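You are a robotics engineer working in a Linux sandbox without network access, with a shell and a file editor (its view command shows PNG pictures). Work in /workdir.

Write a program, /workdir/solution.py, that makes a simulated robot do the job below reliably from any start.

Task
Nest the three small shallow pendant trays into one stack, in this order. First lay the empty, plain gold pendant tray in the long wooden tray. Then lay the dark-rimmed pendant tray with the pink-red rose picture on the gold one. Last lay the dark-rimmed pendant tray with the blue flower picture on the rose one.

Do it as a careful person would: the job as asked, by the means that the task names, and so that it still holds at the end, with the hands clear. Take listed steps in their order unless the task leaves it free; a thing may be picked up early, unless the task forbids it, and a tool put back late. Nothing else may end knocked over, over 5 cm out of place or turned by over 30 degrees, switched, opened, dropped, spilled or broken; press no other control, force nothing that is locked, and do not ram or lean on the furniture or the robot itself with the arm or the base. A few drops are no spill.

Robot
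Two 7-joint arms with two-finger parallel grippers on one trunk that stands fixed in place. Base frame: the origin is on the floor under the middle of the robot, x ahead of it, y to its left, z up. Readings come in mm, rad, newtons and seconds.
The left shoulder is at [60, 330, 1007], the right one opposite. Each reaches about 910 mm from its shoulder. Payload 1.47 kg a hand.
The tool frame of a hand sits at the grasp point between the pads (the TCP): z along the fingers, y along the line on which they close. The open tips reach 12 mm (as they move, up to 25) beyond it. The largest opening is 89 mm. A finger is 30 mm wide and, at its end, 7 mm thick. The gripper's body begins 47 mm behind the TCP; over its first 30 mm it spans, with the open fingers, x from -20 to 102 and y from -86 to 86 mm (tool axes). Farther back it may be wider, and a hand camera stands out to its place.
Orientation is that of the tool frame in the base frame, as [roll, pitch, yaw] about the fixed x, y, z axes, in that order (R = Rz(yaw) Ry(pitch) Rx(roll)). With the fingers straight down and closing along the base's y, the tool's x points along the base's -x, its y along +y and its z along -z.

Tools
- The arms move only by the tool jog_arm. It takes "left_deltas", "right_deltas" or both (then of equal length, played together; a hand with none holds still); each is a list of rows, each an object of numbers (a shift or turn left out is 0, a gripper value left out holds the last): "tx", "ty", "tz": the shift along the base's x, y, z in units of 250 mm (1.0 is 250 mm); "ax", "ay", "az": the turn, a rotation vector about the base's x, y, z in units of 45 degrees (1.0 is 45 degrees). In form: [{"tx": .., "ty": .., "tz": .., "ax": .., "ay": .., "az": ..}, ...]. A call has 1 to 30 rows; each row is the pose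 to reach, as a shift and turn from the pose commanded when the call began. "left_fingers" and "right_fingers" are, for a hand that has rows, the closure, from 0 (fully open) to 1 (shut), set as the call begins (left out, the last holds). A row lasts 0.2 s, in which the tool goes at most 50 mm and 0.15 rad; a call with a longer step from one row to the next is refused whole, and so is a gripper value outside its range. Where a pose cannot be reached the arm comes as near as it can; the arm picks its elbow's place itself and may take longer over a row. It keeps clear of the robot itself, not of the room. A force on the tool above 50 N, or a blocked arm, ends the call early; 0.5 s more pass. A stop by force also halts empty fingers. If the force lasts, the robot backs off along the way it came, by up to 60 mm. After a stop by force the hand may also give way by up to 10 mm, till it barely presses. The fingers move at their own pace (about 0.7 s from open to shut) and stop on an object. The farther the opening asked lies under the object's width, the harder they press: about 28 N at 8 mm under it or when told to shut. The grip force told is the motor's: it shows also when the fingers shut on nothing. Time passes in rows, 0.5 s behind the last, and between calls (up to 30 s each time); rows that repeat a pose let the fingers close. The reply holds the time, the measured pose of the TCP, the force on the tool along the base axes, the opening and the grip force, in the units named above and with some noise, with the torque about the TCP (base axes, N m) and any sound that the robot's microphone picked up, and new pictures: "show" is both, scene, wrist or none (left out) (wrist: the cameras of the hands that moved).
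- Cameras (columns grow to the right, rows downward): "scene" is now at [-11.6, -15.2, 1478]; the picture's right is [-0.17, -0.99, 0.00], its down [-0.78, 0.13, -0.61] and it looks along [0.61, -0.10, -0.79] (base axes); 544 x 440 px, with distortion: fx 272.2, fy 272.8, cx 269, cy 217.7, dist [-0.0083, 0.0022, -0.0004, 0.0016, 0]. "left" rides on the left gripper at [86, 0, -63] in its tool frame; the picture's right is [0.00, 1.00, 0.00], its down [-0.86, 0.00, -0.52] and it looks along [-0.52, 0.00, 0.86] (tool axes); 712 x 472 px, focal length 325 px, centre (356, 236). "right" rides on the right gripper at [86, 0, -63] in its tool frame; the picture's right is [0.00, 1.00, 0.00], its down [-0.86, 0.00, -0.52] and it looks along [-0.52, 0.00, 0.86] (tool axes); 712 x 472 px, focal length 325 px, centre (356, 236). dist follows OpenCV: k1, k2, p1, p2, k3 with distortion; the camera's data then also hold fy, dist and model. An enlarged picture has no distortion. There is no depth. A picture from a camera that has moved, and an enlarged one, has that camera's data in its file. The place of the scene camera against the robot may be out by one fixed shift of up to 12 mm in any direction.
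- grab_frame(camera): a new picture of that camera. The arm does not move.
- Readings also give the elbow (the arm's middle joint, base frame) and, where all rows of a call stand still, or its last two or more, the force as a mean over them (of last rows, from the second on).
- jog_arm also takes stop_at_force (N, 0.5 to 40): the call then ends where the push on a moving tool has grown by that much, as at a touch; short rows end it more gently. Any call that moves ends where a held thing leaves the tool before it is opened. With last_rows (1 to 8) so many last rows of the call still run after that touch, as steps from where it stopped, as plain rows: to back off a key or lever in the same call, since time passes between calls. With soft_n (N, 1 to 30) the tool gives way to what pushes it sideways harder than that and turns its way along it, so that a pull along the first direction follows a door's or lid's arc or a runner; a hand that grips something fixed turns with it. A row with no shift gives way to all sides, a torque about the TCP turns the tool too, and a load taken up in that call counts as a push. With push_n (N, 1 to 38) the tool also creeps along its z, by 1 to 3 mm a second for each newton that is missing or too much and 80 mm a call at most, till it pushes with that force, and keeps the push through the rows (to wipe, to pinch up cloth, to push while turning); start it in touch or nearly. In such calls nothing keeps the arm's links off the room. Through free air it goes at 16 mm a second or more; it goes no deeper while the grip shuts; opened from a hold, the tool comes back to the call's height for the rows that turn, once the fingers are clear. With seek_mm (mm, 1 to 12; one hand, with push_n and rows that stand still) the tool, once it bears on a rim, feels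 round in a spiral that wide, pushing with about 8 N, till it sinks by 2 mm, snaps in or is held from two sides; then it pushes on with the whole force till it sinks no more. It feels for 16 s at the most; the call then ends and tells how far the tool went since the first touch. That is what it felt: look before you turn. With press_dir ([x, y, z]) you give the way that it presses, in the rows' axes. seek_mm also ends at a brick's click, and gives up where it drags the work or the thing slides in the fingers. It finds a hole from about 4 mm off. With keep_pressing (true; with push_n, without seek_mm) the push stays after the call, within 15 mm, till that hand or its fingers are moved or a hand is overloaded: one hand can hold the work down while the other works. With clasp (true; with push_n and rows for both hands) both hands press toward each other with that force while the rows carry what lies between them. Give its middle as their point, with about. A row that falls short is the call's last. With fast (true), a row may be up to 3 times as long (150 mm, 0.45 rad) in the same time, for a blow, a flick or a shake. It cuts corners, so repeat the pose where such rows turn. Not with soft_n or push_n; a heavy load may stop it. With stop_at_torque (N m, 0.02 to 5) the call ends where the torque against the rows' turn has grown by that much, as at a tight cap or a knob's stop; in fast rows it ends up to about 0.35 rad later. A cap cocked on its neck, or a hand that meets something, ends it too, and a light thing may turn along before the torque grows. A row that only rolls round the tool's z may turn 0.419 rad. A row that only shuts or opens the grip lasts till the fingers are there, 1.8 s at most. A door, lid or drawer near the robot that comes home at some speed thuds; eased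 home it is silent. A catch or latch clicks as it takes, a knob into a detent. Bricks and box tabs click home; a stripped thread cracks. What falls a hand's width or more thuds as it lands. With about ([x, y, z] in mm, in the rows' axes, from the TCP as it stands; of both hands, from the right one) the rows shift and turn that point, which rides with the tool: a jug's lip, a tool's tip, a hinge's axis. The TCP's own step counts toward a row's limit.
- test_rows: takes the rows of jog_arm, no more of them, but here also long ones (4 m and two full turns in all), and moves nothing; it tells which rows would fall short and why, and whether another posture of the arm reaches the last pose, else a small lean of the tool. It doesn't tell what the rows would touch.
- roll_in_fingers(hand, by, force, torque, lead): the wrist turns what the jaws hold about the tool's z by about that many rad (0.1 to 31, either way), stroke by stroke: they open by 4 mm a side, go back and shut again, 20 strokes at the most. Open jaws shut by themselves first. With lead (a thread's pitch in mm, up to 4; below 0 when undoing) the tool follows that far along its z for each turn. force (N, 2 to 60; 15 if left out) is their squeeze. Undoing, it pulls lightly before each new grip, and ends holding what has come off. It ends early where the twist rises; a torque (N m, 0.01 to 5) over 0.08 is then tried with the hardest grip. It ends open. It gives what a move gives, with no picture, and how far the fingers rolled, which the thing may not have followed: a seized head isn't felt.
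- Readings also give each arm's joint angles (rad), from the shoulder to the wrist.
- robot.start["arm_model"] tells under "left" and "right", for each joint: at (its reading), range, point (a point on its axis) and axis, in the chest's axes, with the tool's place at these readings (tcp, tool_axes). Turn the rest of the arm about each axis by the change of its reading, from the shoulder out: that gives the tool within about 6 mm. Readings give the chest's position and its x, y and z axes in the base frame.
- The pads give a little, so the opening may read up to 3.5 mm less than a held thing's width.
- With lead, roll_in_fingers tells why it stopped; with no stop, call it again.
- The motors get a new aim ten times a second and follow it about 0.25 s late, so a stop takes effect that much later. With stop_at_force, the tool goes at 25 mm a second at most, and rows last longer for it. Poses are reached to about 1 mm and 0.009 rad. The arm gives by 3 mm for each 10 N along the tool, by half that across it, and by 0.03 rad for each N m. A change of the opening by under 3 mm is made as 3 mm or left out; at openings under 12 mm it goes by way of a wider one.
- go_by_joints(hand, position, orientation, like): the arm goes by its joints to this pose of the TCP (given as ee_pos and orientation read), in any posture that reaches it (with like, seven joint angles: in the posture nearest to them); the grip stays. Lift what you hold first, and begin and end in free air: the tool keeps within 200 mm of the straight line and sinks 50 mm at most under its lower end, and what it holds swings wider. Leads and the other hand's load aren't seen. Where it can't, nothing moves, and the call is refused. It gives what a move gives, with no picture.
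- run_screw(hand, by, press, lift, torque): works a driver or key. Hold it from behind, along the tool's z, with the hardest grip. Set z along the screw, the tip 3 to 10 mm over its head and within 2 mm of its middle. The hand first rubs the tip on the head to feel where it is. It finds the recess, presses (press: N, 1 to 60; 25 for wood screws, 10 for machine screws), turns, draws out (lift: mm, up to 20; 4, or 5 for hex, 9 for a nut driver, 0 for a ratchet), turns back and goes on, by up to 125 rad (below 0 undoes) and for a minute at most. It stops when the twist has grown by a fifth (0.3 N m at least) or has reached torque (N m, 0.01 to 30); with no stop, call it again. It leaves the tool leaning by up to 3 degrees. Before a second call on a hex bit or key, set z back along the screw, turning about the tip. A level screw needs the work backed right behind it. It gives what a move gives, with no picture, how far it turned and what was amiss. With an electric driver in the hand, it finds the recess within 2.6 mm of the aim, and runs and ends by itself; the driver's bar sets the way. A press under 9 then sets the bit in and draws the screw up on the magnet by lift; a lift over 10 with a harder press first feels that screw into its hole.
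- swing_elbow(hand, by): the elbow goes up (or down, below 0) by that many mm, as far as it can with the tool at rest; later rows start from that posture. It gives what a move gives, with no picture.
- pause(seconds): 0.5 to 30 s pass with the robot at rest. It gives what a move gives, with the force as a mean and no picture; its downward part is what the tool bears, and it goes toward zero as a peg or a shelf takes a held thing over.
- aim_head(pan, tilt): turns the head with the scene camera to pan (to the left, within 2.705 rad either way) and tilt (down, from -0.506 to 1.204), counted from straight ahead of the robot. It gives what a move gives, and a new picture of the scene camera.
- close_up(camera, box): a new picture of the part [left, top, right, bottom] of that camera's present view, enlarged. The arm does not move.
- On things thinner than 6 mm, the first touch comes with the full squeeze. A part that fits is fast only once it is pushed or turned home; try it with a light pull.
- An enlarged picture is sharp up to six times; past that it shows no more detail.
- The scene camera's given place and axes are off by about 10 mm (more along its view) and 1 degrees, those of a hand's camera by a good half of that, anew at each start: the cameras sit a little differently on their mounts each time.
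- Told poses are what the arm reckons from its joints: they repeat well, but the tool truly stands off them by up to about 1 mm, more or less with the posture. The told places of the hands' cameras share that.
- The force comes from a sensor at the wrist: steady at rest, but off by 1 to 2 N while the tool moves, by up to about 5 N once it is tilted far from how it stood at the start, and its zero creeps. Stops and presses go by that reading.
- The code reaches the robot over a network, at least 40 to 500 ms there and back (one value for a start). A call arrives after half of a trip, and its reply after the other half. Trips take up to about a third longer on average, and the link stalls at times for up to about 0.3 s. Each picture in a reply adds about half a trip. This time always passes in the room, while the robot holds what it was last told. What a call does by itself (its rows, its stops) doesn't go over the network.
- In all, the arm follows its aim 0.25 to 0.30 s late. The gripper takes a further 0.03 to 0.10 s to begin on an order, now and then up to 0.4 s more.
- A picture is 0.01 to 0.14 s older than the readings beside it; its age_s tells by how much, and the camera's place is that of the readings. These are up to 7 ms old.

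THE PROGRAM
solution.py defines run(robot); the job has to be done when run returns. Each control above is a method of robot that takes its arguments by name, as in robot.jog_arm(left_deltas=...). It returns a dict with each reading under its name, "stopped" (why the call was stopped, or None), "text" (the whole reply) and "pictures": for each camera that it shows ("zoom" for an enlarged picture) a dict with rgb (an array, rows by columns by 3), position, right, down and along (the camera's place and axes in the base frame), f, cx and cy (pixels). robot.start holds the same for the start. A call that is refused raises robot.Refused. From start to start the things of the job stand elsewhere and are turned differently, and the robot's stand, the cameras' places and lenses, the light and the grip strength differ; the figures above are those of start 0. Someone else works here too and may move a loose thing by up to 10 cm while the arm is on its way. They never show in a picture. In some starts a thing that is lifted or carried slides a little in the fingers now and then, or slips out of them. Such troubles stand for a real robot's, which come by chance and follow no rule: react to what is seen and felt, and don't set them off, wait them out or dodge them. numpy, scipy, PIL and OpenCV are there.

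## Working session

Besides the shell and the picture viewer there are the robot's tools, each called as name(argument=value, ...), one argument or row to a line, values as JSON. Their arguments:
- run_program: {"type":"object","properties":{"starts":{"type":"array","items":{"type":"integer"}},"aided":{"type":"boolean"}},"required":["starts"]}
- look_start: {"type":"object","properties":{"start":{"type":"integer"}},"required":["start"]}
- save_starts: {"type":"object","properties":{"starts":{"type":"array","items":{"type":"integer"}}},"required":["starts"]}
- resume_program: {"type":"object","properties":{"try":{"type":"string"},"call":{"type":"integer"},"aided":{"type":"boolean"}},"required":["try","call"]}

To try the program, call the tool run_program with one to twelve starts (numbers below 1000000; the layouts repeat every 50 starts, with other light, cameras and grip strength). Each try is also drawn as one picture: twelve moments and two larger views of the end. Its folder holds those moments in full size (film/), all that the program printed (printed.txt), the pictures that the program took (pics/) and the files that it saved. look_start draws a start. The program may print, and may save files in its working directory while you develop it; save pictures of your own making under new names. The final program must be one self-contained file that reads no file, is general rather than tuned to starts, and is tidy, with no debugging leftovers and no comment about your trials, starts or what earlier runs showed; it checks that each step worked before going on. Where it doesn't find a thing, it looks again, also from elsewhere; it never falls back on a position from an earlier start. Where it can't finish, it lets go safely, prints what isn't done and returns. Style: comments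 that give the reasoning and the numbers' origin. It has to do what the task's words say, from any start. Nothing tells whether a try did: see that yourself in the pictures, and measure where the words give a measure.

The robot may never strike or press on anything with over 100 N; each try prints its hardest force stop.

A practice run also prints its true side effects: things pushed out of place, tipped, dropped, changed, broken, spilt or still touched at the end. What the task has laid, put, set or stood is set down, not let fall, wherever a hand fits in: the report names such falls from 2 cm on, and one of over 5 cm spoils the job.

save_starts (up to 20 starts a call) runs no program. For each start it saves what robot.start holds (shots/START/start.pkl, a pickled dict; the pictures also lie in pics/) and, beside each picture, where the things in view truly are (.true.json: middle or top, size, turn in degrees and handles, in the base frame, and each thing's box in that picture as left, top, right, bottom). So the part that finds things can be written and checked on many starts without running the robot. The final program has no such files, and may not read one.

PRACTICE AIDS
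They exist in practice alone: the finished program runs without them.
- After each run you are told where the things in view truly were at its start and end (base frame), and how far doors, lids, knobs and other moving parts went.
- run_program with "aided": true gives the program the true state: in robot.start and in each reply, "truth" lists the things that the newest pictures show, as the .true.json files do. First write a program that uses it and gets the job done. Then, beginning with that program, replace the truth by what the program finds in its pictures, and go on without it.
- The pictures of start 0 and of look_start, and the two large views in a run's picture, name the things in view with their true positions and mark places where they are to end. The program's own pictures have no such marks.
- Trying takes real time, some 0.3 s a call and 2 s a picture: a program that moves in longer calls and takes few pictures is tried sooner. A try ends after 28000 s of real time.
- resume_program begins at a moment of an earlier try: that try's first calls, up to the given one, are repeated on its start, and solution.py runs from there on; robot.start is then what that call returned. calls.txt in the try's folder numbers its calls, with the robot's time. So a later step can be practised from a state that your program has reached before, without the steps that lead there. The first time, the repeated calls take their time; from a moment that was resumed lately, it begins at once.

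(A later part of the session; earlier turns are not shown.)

```bash
cd /workdir && sed -n 331,760p solution.py
```

```text
    face = likeness(view.colours(disc.rays(np.sqrt(np.arange(4, 140, 8.0))))[0], kind).mean(1)
    # Fingers may hide a third of the rim. Gold fills its whole face, a flower about half of it.
    if round_share < 0.55 or face.mean() < (0.8 if kind == GOLD else 0.12):
        return None
    # The eyelet is the place where a small ring is gold and its hole or its surroundings are not.
    centres, arcs = heading(ANGLES)[:, None] * EYELET_AT, heading(ANGLES[:, None] + np.arange(-100, 101, 10))
    ring, hole, beyond = (likeness(view.colours(disc.at(centres + radius * arcs))[0], GOLD).mean(1)
                          for radius in (EYELET_RADIUS, EYELET_RADIUS - 2, EYELET_RADIUS + 2))
    score = ring - np.minimum(hole, beyond)
    if kind != GOLD:    # a neighbour's may lie as near, but its own is 50 (give or take 25) clockwise of the flower
        score += 10 * np.minimum(heading(ANGLES + 50 - direction(face @ heading(ANGLES)))[:, 0], heading(25)[0])
    disc.eyelet, disc.view = ANGLES[score.argmax()], view
    return disc


def overhang(disc, layers):
    """How far a pendant under this one lies off its middle; 0 if no rim shows beside the stack."""
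    lower = disc.centre - [0, 0, THICK]
    sight = (disc.view.place - lower)[:2] / (disc.view.place - lower)[2]
    shifts = grid((-24, -24), (24, 24), 0.5).reshape(-1, 1, 2)
    rim, beyond = (shifts + radius * heading(ANGLES[::2]) for radius in (RADIUS - 0.5, RADIUS + 1.5))
    heights = np.linspace(THICK, -THICK * layers, 5)
    shows = np.min([length(rim + height * sight) for height in heights], 0) > RADIUS + 0.5
    on_rim, off_rim = (likeness(disc.view.colours(lower + point(at, 0))[0], GOLD) for at in (rim, beyond))
    # An arc has to be a third of the circle at least, so that eyelets alone stay under a half.
    score = ((on_rim - off_rim) * shows).sum(1) / np.maximum(shows.sum(1), shows.shape[1] / 3)
    return length(shifts[score.argmax(), 0]) if score.max() > 0.5 else 0.0


def is_nested(disc, layers):
    """Whether a pendant lies flat on so many others, with none of them sticking out under it."""
    return layers == 0 or (disc.flat and overhang(disc, layers) <= NESTED)


def find_tray(views, low, high, front):
    """Where an outline of the tray's size best parts brown from not brown; None if it does nowhere."""
    plan = Plan(views, low, high, (TABLE + WALL_TOP) / 2, 4.0)
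    light = tints(plan.rgb)[2]
    dark = np.clip(np.median(light[plan.seen]) - light, 0, 0.5)
    brown = brownness(plan.rgb) * (1 + dark)    # the table's brown streaks are lighter
    on_table = plan.xy[..., 0] > front          # the room's floor is brown too
    best, tray = 0.1, None                      # half of what the tray scores
    for yaw in range(0, 180, 3):
        # Only the walls count as inside: against the light, the tray's own floor glares grey.
        (inside, share), (around, _) = (plan.band_mean(brown, Tray((0, 0), yaw).outside, *band, 170)
                                        for band in ((-8, 0), (0, 16)))
        score = (inside - around) * np.minimum(share / 0.8, 1) * on_table
        cell = np.unravel_index(score.argmax(), score.shape)
        if score[cell] > best:
            best, tray = score[cell], Tray(plan.xy[cell], yaw)
    return tray


def refine_tray(view, tray):
    """The same in narrow bands along the outline that this camera sees, good to a mm or two."""
    spots, normals = [], []
    for normal in ((1, 0), (-1, 0), (0, 1), (0, -1)):
        along = np.abs(normal[::-1])
        half = TRAY_HALF @ along - 4
        spots.append(TRAY_HALF * normal + np.arange(-half, half, 3.0)[:, None] * along)
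        normals.append(np.broadcast_to(normal, spots[-1].shape))
    spots, normals = np.vstack(spots), np.vstack(normals)

    def browner_outside(pose, band):
        axes = Tray(pose[:2], pose[2]).axes
        xy, out = pose[:2] + spots @ axes, normals @ axes
        # The outline is the foot of a wall that faces the camera, and the rounded top of one that faces away.
        z = np.where(((view.place[:2] - xy) * out).sum(1) > 0, TABLE, WALL_TOP - 2)
        across = np.linspace(-band, band, 12)
        rgb, seen = view.colours(point(xy[:, None] + across[:, None] * out[:, None], z[:, None]))
        return np.mean(brownness(rgb) @ np.sign(across) * seen.all(1))

    pose = np.r_[tray.middle, tray.yaw]
    for band, step in ((8, 3.0), (4, 1.0)):    # a quarter of a degree moves the ends by 0.6 mm
        poses = pose + step * grid((-3, -3, -3), (3, 3, 3), 1).reshape(-1, 3) * [1, 1, 0.25]
        pose = min(poses, key=lambda pose: browner_outside(pose, band))
    return Tray(pose[:2], pose[2])


def find_front_edge(plan):
    """The table's near edge as (x at y = 0, slope): the line where dark, yellow wood turns into the pale top."""
    yellow, _, light = tints(plan.rgb)
    x, y = plan.xy[..., 0], plan.xy[..., 1]
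    band, lines = int(16 / plan.step), []    # the table's front face looks about twice that wide
    for slope in np.arange(-0.12, 0.121, 0.005):
        row = np.round((x - slope * y - x.min()) / plan.step).astype(int)
        use = plan.seen & (row >= 0) & (np.abs(y) < 450)
        paleness = np.bincount(row[use], (light - 2 * yellow)[use]) / np.maximum(np.bincount(row[use]), 1)
        rise = np.convolve(paleness[:len(paleness) // 2], [1] * band + [-1] * band, "valid")
        lines.append((rise.max(), x.min() + (rise.argmax() + band) * plan.step, slope))
    return np.array(max(lines)[1:])


class Camera:
    """A camera of the robot. For a hand's camera, mount holds how it sits off its told place and axes."""

    def __init__(self, robot, name, arm=None):
        self.robot, self.name, self.arm = robot, name, arm
        self.mount = np.zeros(6)    # shift and rotation vector, in the tool's axes
        self.calibrated = False
        self.gains = white_balance(View(robot.start["pictures"][name]))

    def corrected(self, picture):
        view = View(picture)
        view.rgb = (view.rgb * self.gains).astype(np.float32)
        if self.arm:
            view.place += self.arm.rotation.apply(self.mount[:3])
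            view.axes = Rotation.from_rotvec(self.arm.rotation.apply(self.mount[3:])).apply(view.axes)
        return view

    def grab(self):
        return self.corrected(self.robot.grab_frame(camera=self.name)["pictures"][self.name])

    def enlarge(self, view, points):
        return self.corrected(self.robot.close_up(camera=self.name, box=view.box(points))["pictures"]["zoom"])

    def measure(self, view, kind, guess):
        """The pendant that lies about as guess does, fitted in an enlarged picture; else None."""
        disc = fit_pendant(self.enlarge(view, Disc(guess.centre).rays([30.0])), kind, guess)
        # The round charms on the table are a fifth wider, so they would seem a sixth nearer than they are.
        if disc and abs(length(disc.centre - view.place) / length(guess.centre - view.place) - 1) < 0.11:
            return disc
        return None

    def search(self, view, kind, near, radius, top=TRAY_FLOOR):
        """The pendant within radius of near, or None; of look-alikes the nearer are tried first."""
        blobs = find_blobs(Plan([view], near - radius - 30, near + radius + 30, top, 1.5), kind)
        for _, xy in sorted(blobs, key=lambda blob: length(blob[1] - near) / 300 - blob[0]):
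            disc = self.measure(view, kind, Disc(point(xy, top)))
            if disc:
                return disc
        return None

    def calibrate(self, sightings, top):
        """Fit the mount so that sightings (tool rotation, disc) of one pendant, whose top is known, agree."""
        told = [(rotation, disc.view.place - rotation.apply(self.mount[:3]),
                 Rotation.from_rotvec(-self.mount[3:]).apply(rotation.inv().apply(disc.centre - disc.view.place)))
                for rotation, disc in sightings]

        def misfit(p):
            places = [place + rotation.apply(p[:3] + Rotation.from_rotvec(p[3:6]).apply(ray))
                      for rotation, place, ray in told]
            # A sighting is good to 0.5 mm, the mount's place to about 8 mm and its axes to 0.01 rad.
            return np.r_[(places - point(p[6:], top)).ravel(), p[:3] * 0.5 / 8, p[3:6] * 0.5 / 0.01]

        fit = least_squares(misfit, np.r_[self.mount, sightings[0][1].xy], x_scale=[1] * 3 + [0.01] * 3 + [1] * 2)
        if np.abs(fit.fun).max() < 2.5:    # else the pendant was moved in between
            self.mount, self.calibrated = fit.x[:6], True


# ---------------------------------------------------------------- arms

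class Arm:
    """An arm, moved by the place of its tip, its twist and its lean.

    The twist is the hand's turn about the vertical, 0 with the hand camera toward the shoulder. Counted that
    way it follows the last joint, so paths that stay within TWISTS never meet that joint's stops.
    The lean is a level vector: the way the wrist leans from over the tip, as long as the angle.
    """

    def __init__(self, robot, side):
        self.robot, self.side, self.reply = robot, side, robot.start
        self.sign = 1 if side == "left" else -1
        self.shoulder = np.array(robot.start["chest position"]) + robot.start["arm_model"][side]["point"][0]
        self.camera = Camera(robot, side, self)
        self.parked = False
        self.height_error = 0.0    # how much too high the tip is told (2 at most), as last felt on the ground

    def reading(self, name):
        return self.reply[f"{self.side}_{name}"]

    @property
    def rotation(self):
        return Rotation.from_euler("xyz", self.reading("orientation"))

    @property
    def tip(self):
        return self.reading("ee_pos") + self.rotation.apply([0, 0, TIP])

    @property
    def lean(self):
        back = self.rotation.apply([0, 0, -1])
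        return heading(direction(back)) * np.degrees(np.arctan2(length(back[:2]), back[2]))

    @property
    def twist(self):
        turn = (self.attitude(self.tip, 0, self.lean).inv() * self.rotation).as_rotvec(degrees=True)
        return -turn[2] % 360

    @property
    def corner_drop(self):
        """How far the low corner of the fingers' end lies under the tip."""
        return np.abs(self.rotation.as_matrix()[2, :2]) @ [FINGER_HALF, 7]

    def distance(self, xy):
        return length(xy[..., :2] - self.shoulder[:2])

    def camera_side(self, xy, twist):
        """The direction from the tip to the hand camera; the jaws close square to it."""
        return direction(xy[..., :2] - self.shoulder[:2]) + 180 + twist

    def attitude(self, tip, twist, lean):
        return (Rotation.from_rotvec([-lean[1], lean[0], 0], degrees=True)
                * Rotation.from_euler("z", self.camera_side(tip, twist) - 180, degrees=True) * FINGERS_DOWN)

    def within_reach(self, xy, z):
        """The nearest place to xy at height z that the upright hand reaches."""
        radius = np.sqrt(REACH ** 2 - (z + WRIST - self.shoulder[2]) ** 2)
        return point(self.shoulder[:2] + (xy - self.shoulder[:2]) * min(1, radius / self.distance(xy)), z)

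    def least_lean(self, xy):
        angle = np.degrees(np.arcsin(np.clip((self.distance(xy) - STRETCH) / WRIST, 0, 0.5)))
        return angle * heading(direction(self.shoulder[:2] - xy[:2]))

    def jog(self, rows, gap=None, **options):
        if gap is not None:
            options[f"{self.side}_fingers"] = 1 - gap / FULL_GAP
        self.reply = self.robot.jog_arm(**{f"{self.side}_deltas": rows}, **options)
        self.parked = False
        return self.reply["stopped"]

    def go(self, tip, twist=None, lean=None, step=45.0, **options):
        """Go straight to a pose in rows of step mm and 7 degrees at most; tell why it stopped early, if so."""
        start = np.r_[self.tip, self.twist, self.lean]
        end = np.r_[tip, start[3] if twist is None else twist, self.least_lean(tip) if lean is None else lean]
        turn = abs(end[3] - start[3]) + length(end[4:] - start[4:]) + np.degrees(length(end[:2] - start[:2]) / 450)
        count = int(max(length(end[:3] - start[:3]) / step, turn / 7)) + 1
        path = np.linspace(start, end, count + 1)[1:]
        for part in np.array_split(path, -(-count // 30)):
            rows = []
            for pose in part:
                attitude = self.attitude(pose[:3], pose[3], pose[4:])
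                shift = pose[:3] - attitude.apply([0, 0, TIP]) - self.reading("ee_pos")
                turn = (attitude * self.rotation.inv()).as_rotvec(degrees=True)
                rows.append(dict(zip(("tx", "ty", "tz", "ax", "ay", "az"), np.r_[shift / 250, turn / 45].tolist())))
            stopped = self.jog(rows, **options)
            if stopped:
                return stopped
        return None

    def move(self, tip, twist=None, lean=None, **options):
        """Go through free air, and make sure of arriving."""
        stopped = self.go(tip, twist, lean, **options)
        if stopped or length(self.tip - tip) > 6:
            raise Mishap(stopped or "the hand fell short")

    def touch_down(self, tip, lean=None):
        """Lower the tip onto what it should meet at tip; tell how much higher it met something, or None."""
        # Briskly to 6 mm over it, then at 1.5 mm a row, so that the late stop overshoots by 2 mm only.
        for height, step, force in ((6, 5.0, 3.0), (-8, 1.5, 1.5)):
            if self.go(tip + [0, 0, height], lean=lean, step=step, stop_at_force=force):
                return self.tip[2] - tip[2]
        return None

    def rub(self, tip, end, twist, lean=None, step=45.0):
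        """Touch down on a pendant at tip, and bear on it while going to the place end and to this twist."""
        # A pendant's rim is only 0.5 high and needs a steady 2 N; from about 5 N the light wooden tray would
        # come along. The force is told up to 5 N off, so those count from what is told in free air.
        push = max(self.reading("force")[2] + 2.0, 1.0)
        early = self.touch_down(tip, lean)
        if early is None or early > 7:
            raise Mishap("the fingers did not come down on the pendant")
        self.go(point(end, self.tip[2]), twist, lean, step, push_n=float(push), press_dir=[0, 0, -1])

    def sink(self, place, lean=None):
        """Gently down, till the fingers' end is at exactly this height; tell the height of the tip for that."""
        tip = place + [0, 0, self.corner_drop + self.height_error]
        self.move(tip, lean=lean, step=2.0, stop_at_force=2.0)
        for _ in range(8):    # a pose is reached to about 1 mm, but told to 0.1
            if abs(self.tip[2] - tip[2]) > 0.3:
                self.go((tip + self.tip) / 2, lean=lean)    # by halves, as so short a step tends to overshoot
        return tip[2]

    def set_gap(self, gap):
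        self.jog([{"tz": 0.0}], gap)

    def rise(self, z):
        """Straight up to z if the hand is lower, keeping its lean."""
        if self.tip[2] < z - 2:
            self.go(point(self.tip, z), lean=self.lean, step=15.0)

    def look_from(self, xy, z, twist=None, gap=FULL_GAP):
        """A picture from over xy, or from as near as the arm gets."""
        self.rise(HOVER)
        self.move(self.within_reach(xy, z), twist, gap=gap)
        return self.camera.grab()

    def home(self):
        """To the parking place, in the posture with the elbow up and the arm in one upright plane."""
        tip = PARK * [1, self.sign, 1]
        attitude = self.attitude(tip, 40, (0, 0))
        bearing = np.radians(direction(tip - self.shoulder))
        posture = [-self.sign * bearing, -0.1, 0, 2.0, 0, 1.25, self.sign * np.radians(40 - 180)]
        try:
            self.reply = self.robot.go_by_joints(
                hand=self.side, position=(tip - attitude.apply([0, 0, TIP])).tolist(),
                orientation=attitude.as_euler("xyz").tolist(), like=[float(angle) for angle in posture])
        except self.robot.Refused:
            self.go(tip, 40)
        self.parked = True

    def park(self):
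        if not self.parked:
            self.rise(HOVER)
            self.go(self.within_reach(self.tip[:2], max(self.tip[2], LOOK)), gap=FULL_GAP)
            self.go(PARK * [1, self.sign, 1], 40)
            self.home()


# ---------------------------------------------------------------- the job

class Job:
    def __init__(self, robot):
        self.robot = robot
        self.arms = [Arm(robot, "left"), Arm(robot, "right")]
        self.scene = Camera(robot, "scene")
        self.last_seen = {}         # kind -> place
        self.obstacles = []         # other pendants near the one in question
        self.tray = None
        self.edge = None            # the table's front edge: x at y = 0, and slope
        self.surveyed = False       # whether tray and edge are still as the scene camera told them
        self.pin = None             # (the goal, how the tray lay then)
        self.level = 0              # how many pendants lie as they should
        self.set_down = {}          # kind -> where a hand has let go of it at its goal
        self.holding = None         # (arm, where its pendant lay) while one is in the fingers
        self.tried = []             # where the pendant whose turn it is lay at each go at it

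    # ---- finding things

    def survey(self, tilt=0.75):
        """Find all with the scene camera. Its places can be 35 mm out, so they only tell the hands where to look."""
        for arm in self.arms:
            arm.park()
        view = View(self.robot.aim_head(pan=0.0, tilt=tilt)["pictures"]["scene"])
        low, high = np.array([400.0, -700.0]), np.array([980.0, 700.0])    # all that the arms can get at
        tiles = [self.scene.enlarge(view, point(grid((low[0], y - 270), (high[0], y + 270), 20), TABLE))
                 for y in (0, 470, -470)]
        plan = Plan(tiles, low, high, TABLE + THICK, 2.0)
        self.edge = find_front_edge(plan)
        self.tray, self.surveyed = find_tray(tiles, low, high, self.edge[0]), True
        for kind in ORDER[self.level:]:
            blobs = [xy for _, xy in find_blobs(plan, kind)]
            proven = (xy for xy in blobs if self.scene.measure(view, kind, Disc(point(xy, TABLE + THICK))))
            self.last_seen[kind] = next(proven, blobs[0] if blobs else None)

    def survey_tray(self):
        for tilt in (0.75, 0.9, 0.6):
            self.survey(tilt)
            if self.tray:
                return
        raise Unfinished("the wooden tray is not to be seen")

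    def measure_tray(self, arm):
        for twist in (arm.twist, 30, 330):    # each further look from another side
            # The camera looks across the hand, so a far tray shows only while it is on the shoulder's side.
            near = self.tray.middle
            if arm.distance(near) > REACH:
                twist = min(twist, 40) if twist < 180 else max(twist, 320)
            view = arm.look_from(near + 50 * heading(arm.camera_side(near, twist)), SURVEY, twist)
            tray = find_tray([view], near - 280, near + 280, self.edge[0])
            if tray is None:
                self.survey_tray()
                continue
            self.tray = refine_tray(view, tray)
            shift = self.tray.middle - near
            if self.surveyed and length(shift) < 60:    # the scene camera's error is the same at the edge
                self.edge[0] += shift[0]
            self.surveyed = False
            if length(shift) < 45:    # else part of it may have been out of view
                if self.level == 0 and length(self.goal() - self.pin[0]) > 10:
                    self.choose_goal()
                return
        raise Mishap("the hand camera does not find the wooden tray")

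    def places_to_look(self, kind):
        if self.last_seen[kind] is not None:
            yield self.last_seen[kind]
        self.survey_tray()
        if self.last_seen[kind] is not None:
            yield self.last_seen[kind]
        for y in (450, 150, -150, -450):    # then the whole front of the table, a hand's view at a time
            yield np.array([self.edge[0] + 130, y])

    def locate(self, kind):
        """Find a pendant with the calibrated camera of the hand that is to deal with it."""
        for xy in self.places_to_look(kind):
            # It may lie farther off, or lean so that it shows only from another side.
            outlook, other_outlooks = (LOOK, None), [(SURVEY, 60), (LOOK, 180), (LOOK, 290)]
            for _ in range(10):
                arm = self.take_arm(xy)
                view = arm.look_from(xy, *outlook)
                disc = arm.camera.search(view, kind, xy, 170)
                if disc is None:
                    if not other_outlooks:
                        break
                    outlook = other_outlooks.pop(0)
                    continue
                close = outlook[0] == LOOK and length(disc.xy - xy) < 40
                xy = self.last_seen[kind] = disc.xy
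                outlook = LOOK, None
                if close and not arm.camera.calibrated:
                    self.calibrate(arm, kind, disc)
                elif close and self.arm_for(xy) is arm:
                    self.note_obstacles(view, kind, xy)
                    return arm, disc
        raise Unfinished(f"the {kind} pendant is not to be found")

    def note_obstacles(self, view, kind, xy):
        plan = Plan([view], xy - 200, xy + 200, TRAY_FLOOR, 2.0)
        self.obstacles = [at for other in ORDER if other != kind for score, at in find_blobs(plan, other)
                          if score > 0.4 and length(at - xy) > RADIUS]

    def see_again(self, arm, view, kind, disc):
        """A closer look at a pendant, which also tells that nobody has moved it meanwhile."""
        seen = arm.camera.measure(view, kind, disc)
        if seen is None and disc.raised:    # from close by, that may be seen edge on
            return disc
        if seen is None or length(seen.xy - disc.xy) > 6:
            raise Mishap(f"the {kind} pendant is not where it was seen")
        return seen

    def calibrate(self, arm, kind, disc):
        """A hand camera sits up to 15 mm off its told place; one pendant seen from three poses tells how."""
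        sightings = [(arm.rotation, disc)]
        for height, twist in ((LOOK, 105), (HOVER, 65), (LOOK, 25)):
            seen = arm.camera.search(arm.look_from(disc.xy, height, twist), kind, disc.xy, 30)
            if seen:
                sightings.append((arm.rotation, seen))
        if len(sightings) < 3:
            return
```

```bash
cd /workdir && sed -n 761,1170p solution.py
```

```text
        if self.tray.off_wall(disc.xy) < 70:    # too near to tell what it lies on
            self.measure_tray(arm)
        layers = self.level + 1 if disc.flat and length(disc.xy - self.goal()) < 2 * RADIUS else 1
        lean = 0 if disc.flat else RADIUS * np.sin(length(disc.slope))
        arm.camera.calibrate(sightings, self.tray.floor(disc.xy) + layers * THICK + lean)

    # ---- choosing hands and places

    def others(self, kind):
        return [at for other, at in self.last_seen.items() if other != kind and at is not None]

    def choose_goal(self):
        """Near the tray's middle and clear of the other pendants; within reach of an arm, or better of both."""
        offsets = grid((-90, -10), (90, 10), 5).reshape(-1, 2)    # where the open fingers fit, with 7 to spare
        spots = self.tray.middle + offsets @ self.tray.axes
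        nearer, farther = np.sort([arm.distance(spots) for arm in self.arms], 0)
        # Beyond 60, a pendant that falls behind the stack would be cornered.
        cost = (np.abs(offsets) @ [1, 4] + 3 * np.maximum(np.abs(offsets[:, 0]) - 60, 0) + 60 * (farther > REACH - 5)
                + 10 * np.maximum([nearer - REACH + 5, RADIUS - self.off_edge(spots)], 0).sum(0))
        for at in self.others(GOLD):
            cost += 20 * (self.tray.outside(at) < 0) * np.maximum(APART - length(spots - at), 0)
        self.pin = spots[cost.argmin()], self.tray

    def goal(self):
        """Where the pendant whose turn it is has to go. That place moves with the tray."""
        return self.tray.carried(*self.pin)

    def can_lay(self, arm):
        """Whether this arm reaches the goal, or else comes nearest to that."""
        goal = self.goal()
        return arm.distance(goal) <= max(STRETCH, min(other.distance(goal) for other in self.arms) + 10)

    def arm_for(self, xy):
        """One that can take a pendant from this place to the goal, else the nearer; rather the one at work."""
        def drawbacks(arm):
            # The hand cameras differ by up to 3: a lead of 10 keeps them from passing a pendant to and fro.
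            distance = arm.distance(xy) + (5 if arm.parked else -5)
            return distance > REACH or not self.can_lay(arm), distance + 50 * (arm.parked and distance < REACH)

        return min(self.arms, key=drawbacks)

    def take_arm(self, xy):
        """The arm for this place, with the other out of its way."""
        arm = self.arm_for(xy)
        for other in self.arms:
            if other is not arm:
                other.park()
        return arm

    def off_edge(self, xy):
        """The distance behind the table's front edge, less the 10 that this may be out by."""
        return xy[..., 0] - self.edge[0] - self.edge[1] * xy[..., 1] - 10

    def clearances(self, xy):
        """The distances to the wall and to each other pendant; 2 less for those, as their eyelets may be anywhere."""
        pendants = self.obstacles + [self.goal()] * (self.level > 0)    # the stack may be half hidden
        return np.array([self.tray.off_wall(xy)] + [length(xy - at) - RADIUS - 2 for at in pendants])

    def room(self, xy):
        return self.clearances(xy).min(0)

    def crowding(self, xy):
        """By how much a place lacks room for the open fingers at any twist (36 mm) and some to spare."""
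        return np.maximum(42 - np.minimum(self.room(xy), self.off_edge(xy) + RADIUS), 0)

    def free_spot(self, kind, arms, near):
        spots = grid((400, -600), (800, 600), 5).reshape(-1, 2)
        spots = spots[np.max([arm.distance(spots) for arm in arms], 0) < REACH - 15]
        for at in self.others(kind) + [self.goal()] * (kind != GOLD):
            spots = spots[length(spots - at) > APART]
        return spots[np.argmin(20 * self.crowding(spots) + length(spots - near))]

    def plan_grip(self, arm, disc, on_stack, least):
        """The best Grip that leaves at least so much room beside the fingers, or None."""
        # Gripping off the fingers' middle keeps them from a wall. A pendant that the tray keeps from being drawn
        # within reach is taken by a leaning hand, with the low end of the pads.
        stances = [(shift, 0) for shift in (np.arange(-6, 7, 1.5) if disc.flat else np.arange(-12, 13, 1.5))]
        if arm.distance(disc.xy) > REACH and self.tray.outside(disc.xy) < 2 * RADIUS:
            stances += [(-way * PAD_END, way * angle) for angle in GRIP_LEANS for way in (-1, 1)]
        choices = []
        for twist in TWISTS:
            side = arm.camera_side(disc.xy, twist)
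            # The two places that the jaws meet have to be about level. The eyelet has to stay out of the jaws
            # unless the pendant is well off the ground: a fingertip would ride up on it with a jolt.
            cocked = disc.tilt * heading(skew(side, direction(disc.slope)))[1]
            awry = 0 if disc.eyelet is None else skew(side, disc.eyelet)
            if cocked > 8 or (awry > 40 and not disc.raised):
                continue
            gap = OPEN_GAP if awry <= 40 else WIDE_GAP
            sweep = finger_sweep(side, gap)
            for shift, angle in stances:
                tip, lean = disc.xy + shift * heading(side), angle * heading(side)
                room = (self.tray.off_wall if on_stack else self.room)(tip + sweep).min()
                if room >= least and arm.distance(tip + WRIST * np.radians(lean)) <= STRETCH:
                    cost = (max(awry, 15) + 2 * cocked + 2 * max(least + 5 - room, 0) ** 2
                            + shift ** 2 / (2 if disc.flat else 6) + 3 * abs(angle) + outwardness(twist))
                    choices.append((cost, Grip(tip, twist, lean, gap, self.tray.floor(tip + sweep).max())))
        return min(choices, key=lambda choice: choice[0])[1] if choices else None

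    # ---- handling

    def disturb(self):
        """The pendant whose turn it is no longer lies as it was set down."""
        for kind in ORDER[self.level:]:
            self.set_down.pop(kind, None)

    def pick_up(self, arm, kind, disc, grip, layers):
        """Take a pendant that has so many layers of others under it."""
        arm.move(arm.within_reach(grip.tip, LOOK), grip.twist)
        arm.move(point(grip.tip, HOVER), lean=grip.lean, gap=grip.gap)
        tip = grip.tip + self.see_again(arm, arm.camera.grab(), kind, disc).xy - disc.xy
        if disc.flat and not layers:    # the pads end 1.7 over the fingertips, so these have to be on the ground
            early = arm.touch_down(point(tip, grip.floor + arm.corner_drop - OPEN_TIPS), grip.lean)
            if early is None or early > THICK - 0.5:
                raise Mishap("the fingers did not come down beside the pendant")
            arm.height_error = early
        else:                           # and at this height the pads miss a pendant below
            arm.sink(point(tip, grip.floor + layers * THICK - 0.3), grip.lean)
        arm.set_gap(GRIP_GAP)
        self.holding = arm, tip
        self.disturb()
        self.carry(arm, kind, tip, lean=grip.lean, step=8.0)

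    def check_hold(self, arm, kind):
        self.last_seen[kind] = arm.tip[:2]
        if arm.reading("finger_gap") < HOLD_GAP:
            self.holding = None
            raise Mishap(f"the {kind} pendant is not in the fingers")

    def carry(self, arm, kind, xy, twist=None, lean=None, step=25.0):
        stopped = arm.go(point(xy, CARRY), twist, lean, step)
        self.check_hold(arm, kind)
        if stopped or length(arm.tip[:2] - xy) > 6:
            raise Mishap(stopped or "the hand fell short")

    def lower(self, arm, kind, xy, ground, twist=None):
        """Lower the held pendant until it touches; tell how much higher than ground that was."""
        self.carry(arm, kind, xy, twist)
        early = arm.touch_down(point(xy, ground + arm.height_error))
        self.check_hold(arm, kind)
        if early is None or early > 7:    # a wall stands 10 over the tray's floor
            raise Mishap(f"there is no ground for the {kind} pendant")
        return early

    def set_aside(self, arm, kind, arms):
        """Set the held pendant down in the clear, within reach of these arms."""
        spot = self.free_spot(kind, arms, self.holding[1])
        arm.rise(CARRY)
        self.lower(arm, kind, spot, self.tray.floor(spot))
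        self.let_go(arm)

    def let_go(self, arm):
        arm.set_gap(OPEN_GAP)
        self.holding = None
        arm.rise(HOVER)

    def put_back(self):
        """After a mishap: set a pendant that is still held down where it came from."""
        if self.holding:
            arm, xy = self.holding
            arm.rise(CARRY)
            arm.go(point(xy, CARRY), step=25.0)
            self.last_seen[ORDER[self.level]] = arm.tip[:2]
            arm.touch_down(point(arm.tip, self.tray.floor(xy)))
            self.let_go(arm)

    def slide_goal(self, arm, disc):
        """Where to draw a pendant: not far, within reach, to where the fingers fit, and not into anything."""
        goals = disc.xy + grid((-200, -200), (200, 200), 4).reshape(-1, 2)
        goals = goals[length(goals - disc.xy) > 15]
        paths = disc.xy + (goals - disc.xy)[:, None] * np.linspace(0.1, 1, 25)[:, None]
        needed = np.minimum(self.clearances(disc.xy), RADIUS + 5) - 0.5
        squeeze = np.maximum(needed[:, None] - self.clearances(paths).min(-1), 0).sum(0)
        fit = np.max([self.room(goals[:, None] + finger_sweep(side, OPEN_GAP, 7.5)).min(1)
                      for side in self.tray.yaw + np.arange(0, 180, 15)], 0)
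        tight = np.maximum([8 - fit, RADIUS + 6 - self.room(goals), RADIUS + 10 - self.off_edge(goals)], 0).sum(0)
        beyond = arm.distance(goals) - REACH
        too_far = np.maximum(beyond - 45 * (self.tray.outside(goals) < 0), 0)    # a leaning grip gains 45
        cost = (length(goals - disc.xy) + 3 * np.maximum(beyond + 20, 0) + 10 * too_far
                + 200 * squeeze + 20 * tight + 3 * self.crowding(goals))
        for at in self.tried:
            cost += 10 * np.maximum(20 - length(goals - at), 0)
        return goals[cost.argmin()]

    def plan_slide(self, arm, disc, goal):
        """The hand's lean, and its twists at both ends of the way."""
        way = direction(goal - disc.xy)
        touch = disc.centre + point(DISH_TOUCH * heading(way), 0)
        # The hand leans the way it goes if it can, with its camera on the raised side; leaning toward the
        # shoulder is also what lets it reach a far pendant.
        for angle, turn in sorted(((angle, turn) for angle in range(25, 51, 5) for turn in range(-180, 180, 10)),
                                  key=lambda choice: 3 * choice[0] + abs(choice[1])):
            toward, (cos, sin) = heading(way + turn), heading(angle)
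            ends = np.array([touch[:2], goal + DISH_HOOK * heading(way)]) - FINGER_HALF * cos * toward
            twists = (way + turn + 180 - arm.camera_side(ends, 0)) % 360
            # The raised part of the fingers' end has to pass over the wall.
            end_face = touch + grid((0, -7), (30, 7), 2).reshape(-1, 2) @ [point(-cos * toward, sin),
                                                                          point(heading(way + turn + 90), 0)]
            on_wall = (self.tray.off_wall(end_face[:, :2]) < 3) & (end_face[:, 2] < WALL_TOP + 2)
            if (not on_wall.any() and arm.distance(ends + WRIST * sin * toward).max() < REACH - 20
                    and np.abs(twists - 180).max() <= 160):
                return angle * toward, twists
        raise Mishap("a pendant is out of reach")

    def slide(self, arm, kind, disc):
        """Draw a flat pendant to where it can be gripped, with an edge of the shut, leaning fingers in its dish."""
        goal = self.slide_goal(arm, disc)
        lean, twists = self.plan_slide(arm, disc, goal)
        way = heading(direction(goal - disc.xy))
        cos, sin = heading(length(lean))
        to_tip = FINGER_HALF * point(-cos * heading(direction(lean)), sin)
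        start = disc.centre + point(DISH_TOUCH * way, 0) + to_tip
        arm.move(arm.within_reach(disc.xy, LOOK), twists[0], gap=FULL_GAP)
        arm.move(start + [0, 0, 45], twists[0], lean)
        start[:2] += self.see_again(arm, arm.camera.grab(), kind, disc).xy - disc.xy
        arm.move(start + [0, 0, 25], lean=lean, gap=0.0)
        arm.rub(start, goal + DISH_HOOK * way + to_tip[:2], twists[1], lean, step=3.0)
        self.disturb()
        self.last_seen[kind] = goal
        arm.rise(arm.tip[2] + 40)

    def turn(self, arm, kind, disc, grip):
        """Turn a pendant under the shut fingertips, till its eyelet is out of the way of this grip."""
        by = (arm.camera_side(disc.xy, grip.twist) - disc.eyelet + 90) % 180 - 90
        by /= 0.85    # the share of the hand's turn that the pendant follows
        twist = np.clip(grip.twist - by, TWISTS[0] + max(-by, 0), TWISTS[-1] - max(by, 0))
        arm.move(arm.within_reach(disc.xy, LOOK), twist)
        arm.move(point(disc.xy, HOVER), gap=FULL_GAP)
        seen = self.see_again(arm, arm.camera.grab(), kind, disc)
        arm.set_gap(0.0)
        arm.rub(seen.centre, seen.xy, twist + by)
        self.disturb()

    def plan_nudge(self, disc):
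        """The push that best brings a pendant clear of wall and stack, as the tip's start and end."""
        choices = []
        for way, aside, push in grid((0, -12, 10), (350, 12, 28), (10, 6, 6)).reshape(-1, 3):
            axes = square_axes(way)
            rear = max(RADIUS, EYELET_RADIUS - EYELET_AT * heading(disc.eyelet) @ axes[0])
            # The fingers come down 4 behind the pendant; their face, 7 ahead of the tip, then does the pushing.
            start, end = np.array([[-rear - 4 - FINGER_THICK, aside], [push - RADIUS - 7, aside]])
            track = disc.xy + grid(start - [FINGER_THICK, FINGER_HALF], end + [FINGER_THICK, FINGER_HALF], 3) @ axes
            # They stay on the ground if they can, else just over what is in the way; shut, they are 1 short.
            height = self.tray.floor(track).max() + 0.5
            if self.tray.off_wall(track).min() < 2:
                height = WALL_TOP + 0.2
            elif self.room(track).min() < 0:
                height += max(self.level, 1) * THICK
            bite = disc.at(-RADIUS * axes[0])[2] - height - 1
            # Pushed into the wall, a pendant takes the light wooden tray along.
            place = disc.xy + push * axes[0]
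            lacks = np.maximum([3 - bite, RADIUS + 2 - self.tray.off_wall(place), RADIUS + 1 - self.room(place)], 0)
            cost = lacks @ [8, 6, 4] + 2 * height + self.crowding(place) / 2 + abs(aside) / 3
            choices.append((cost, point(disc.xy + [start, end] @ axes, height)))
        return min(choices, key=lambda choice: choice[0])[1]

    def nudge(self, arm, disc):
        """Push a pendant off the wall or the stack. Pressed on, as for a slide, it would stick there."""
        start, end = self.plan_nudge(disc)
        sides = arm.camera_side(start, TWISTS)
        twist = TWISTS[np.argmin(3 * skew(sides, direction(end - start) + 90) + outwardness(TWISTS))]
        arm.move(arm.within_reach(start[:2], LOOK), twist)
        arm.move(point(start, HOVER), gap=0.0)
        height = arm.sink(start)
        self.disturb()
        arm.go(point(end, height), step=2.0, stop_at_force=2.0)

    def lay(self, arm, kind):
        """Carry the held pendant to its goal and set it down there."""
        goal, ground = self.goal(), TRAY_FLOOR + self.level * THICK
        # Along the tray if it can be: that leaves most room for the fingers, and all eyelets out of their way.
        sides = arm.camera_side(goal, TWISTS)
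        stands = goal - SIGHT_OFFSET * heading(sides)
        awkward = 2 * np.maximum(arm.distance(stands) - STRETCH, 0) + np.maximum(self.tray.outside(stands) + 45, 0)
        twist = TWISTS[np.argmin(np.maximum(skew(sides, self.tray.yaw), 10) + outwardness(TWISTS)
                                 + np.abs(TWISTS - arm.twist) / 6 + (self.level > 0) * awkward)]
        aim = self.sight(arm, kind, goal, twist) if self.level else goal
        # The touch comes about 0.4 late, and a pendant's thickness later still where one is missing from the stack.
        if aim is not None and (self.lower(arm, kind, aim, ground, twist) > -0.4 - THICK / 2 or self.level == 0):
            self.let_go(arm)
            self.set_down[kind] = aim
            return
        self.set_aside(arm, kind, [arm])
        self.level -= 1
        self.last_seen[ORDER[self.level]], self.tried = self.goal(), []
        self.disturb()
        if self.level == 0:
            self.choose_goal()
        arm.camera.calibrated = False    # the fault may also have been the camera's
        raise Mishap(f"the {ORDER[self.level]} pendant does not lie as it was laid")

    def sight(self, arm, kind, goal, twist):
        """Where the tip has to go to nest the held pendant, or None if the one below is not fit for that.

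        Seen in one picture, the two pendants share all of the camera's errors.
        """
        below = ORDER[self.level - 1]
        for _ in range(3):
            stand = goal - SIGHT_OFFSET * heading(arm.camera_side(goal, twist))
            self.carry(arm, kind, stand, twist)
            view = arm.camera.grab()
            target = arm.camera.search(view, below, goal, 110, TRAY_FLOOR + self.level * THICK)
            if target is None and length(self.holding[1] - goal) < RADIUS:
                raise Mishap(f"the {below} pendant may have come along from the stack")
            if target is None:
                return None
            moved, goal = length(target.xy - goal) > 8, target.xy
            self.pin = goal, self.tray
            if self.tray.finger_room(goal) < -2:    # over a stack, only the fingers' thin ends are beside the wall
                return None
            if not moved:
                held = arm.camera.measure(view, kind, Disc(arm.tip + [0, 0, THICK]))
                return goal - (held.xy - arm.tip[:2] if held else 0) if is_nested(target, self.level - 1) else None
        return None

    # ---- the rounds

    def is_laid(self, arm, kind, disc):
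        arm.move(point(disc.xy, HOVER))
        close = self.see_again(arm, arm.camera.grab(), kind, disc)
        self.last_seen[kind] = close.xy
        if self.level == 0:    # with a margin, so that the other hand's camera will find room for the next one too
            return self.tray.finger_room(close.xy) > 2
        # Where it was let go, the touch has told what it lies on; elsewhere its height has to tell.
        on_top = length(close.xy - self.set_down[kind]) < 10 or self.lies_high(close)
        # The look from higher up is coarser, but shows the far side of the stack better.
        return (on_top and self.tray.floor(close.xy) == TRAY_FLOOR and is_nested(close, self.level)
                and overhang(disc, self.level) <= 2 * NESTED)

    def lies_high(self, disc):
        """Whether a pendant is nearer to the height of its place in the stack than to one below."""
        return disc.top > TRAY_FLOOR + (self.level + 0.5) * THICK

    def count_go(self, disc):
        """Which go this is at the pendant as it lies now; the mark shifts with both its place and its turn."""
        mark = disc.xy + 10 * disc.flat * heading(disc.eyelet)
        self.tried.append(mark)
        return sum(length(at - mark) < 3 for at in self.tried)

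    def round(self):
        kind = ORDER[self.level]
        arm, disc = self.locate(kind)
        self.measure_tray(arm)    # each time, for it is so light that fingertips on its floor shift it
        if kind in self.set_down and self.is_laid(arm, kind, disc):
            self.level, self.pin, self.tried = self.level + 1, (self.last_seen[kind], self.tray), []
            return
        if disc.tilt < 2 * FLAT and self.room(disc.xy) > 30:    # with nothing to lean on, that is glare on gold
            disc.flat = True
            if abs(disc.top - self.tray.floor(disc.xy) - THICK) > THICK:    # and its height is known
                arm.camera.calibrated = False
        if disc.flat and self.tray.off_wall(disc.xy) < RADIUS / 2:    # it balances on top of the wall
            disc.flat, disc.raised = False, True
        go = self.count_go(disc)
        if go > 8:
            raise Unfinished(f"the {kind} pendant cannot be got from where it lies")
        # A grip that is too high only misses, but one too low takes the stack along: in doubt, high comes first.
        signs = [length(disc.xy - self.goal()) < RADIUS, self.lies_high(disc)]
        on_stack = self.level > 0 and disc.flat and sum(signs) >= min(go, 2)
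        # Two grips, the second with more room than the 2 that the tray's outline may be out by, then other means.
        least = (np.inf, 2, 5)[go % 3]
        grip = self.plan_grip(arm, disc, on_stack, least)
        if grip:
            self.pick_up(arm, kind, disc, grip, self.level if on_stack else 0)
            if not disc.flat or grip.lean.any():    # it hangs askew, and is gripped anew once it lies flat
                self.set_aside(arm, kind, [arm])
            elif self.can_lay(arm):
                self.lay(arm, kind)
            else:                                   # for the other hand
                self.set_aside(arm, kind, self.arms)
        elif on_stack or (not disc.flat and (go % 3 or disc.tilt > 2 * FLAT)):
            self.nudge(arm, disc)    # one that barely leans gives little to push on, so its third go is a slide
        elif self.room(disc.xy) > 19 and (grip := self.plan_grip(arm, Disc(disc.centre), False, least)):
            self.turn(arm, kind, disc, grip)    # only the eyelet is in the way, and the shut fingers (18) fit
        else:
            self.slide(arm, kind, disc)

    def do(self):
        for arm in self.arms:
            arm.home()
        self.survey_tray()
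        self.choose_goal()
        for _ in range(ROUNDS):
            try:
                self.round()
            except (Mishap, self.robot.Refused) as mishap:
                print(f"Looking again: {mishap}")
                self.put_back()
            if self.level == len(ORDER):
                return
        raise Unfinished("too many steps went wrong")


def outwardness(twist):
    """A cost for turning the hand's bulky camera side outward, where the tall things stand."""
    return 25 * np.maximum(-heading(twist)[..., 0], 0)


def run(robot):
    job = Job(robot)
    try:
        job.do()
        print("The three pendant trays are nested in the wooden tray.")
    except (Unfinished, robot.Refused) as reason:
        print(f"Not finished: {reason}. Still to be laid: {', '.join(ORDER[job.level:])}.")
    finally:
        job.put_back()
        for arm in job.arms:
            arm.park()
```

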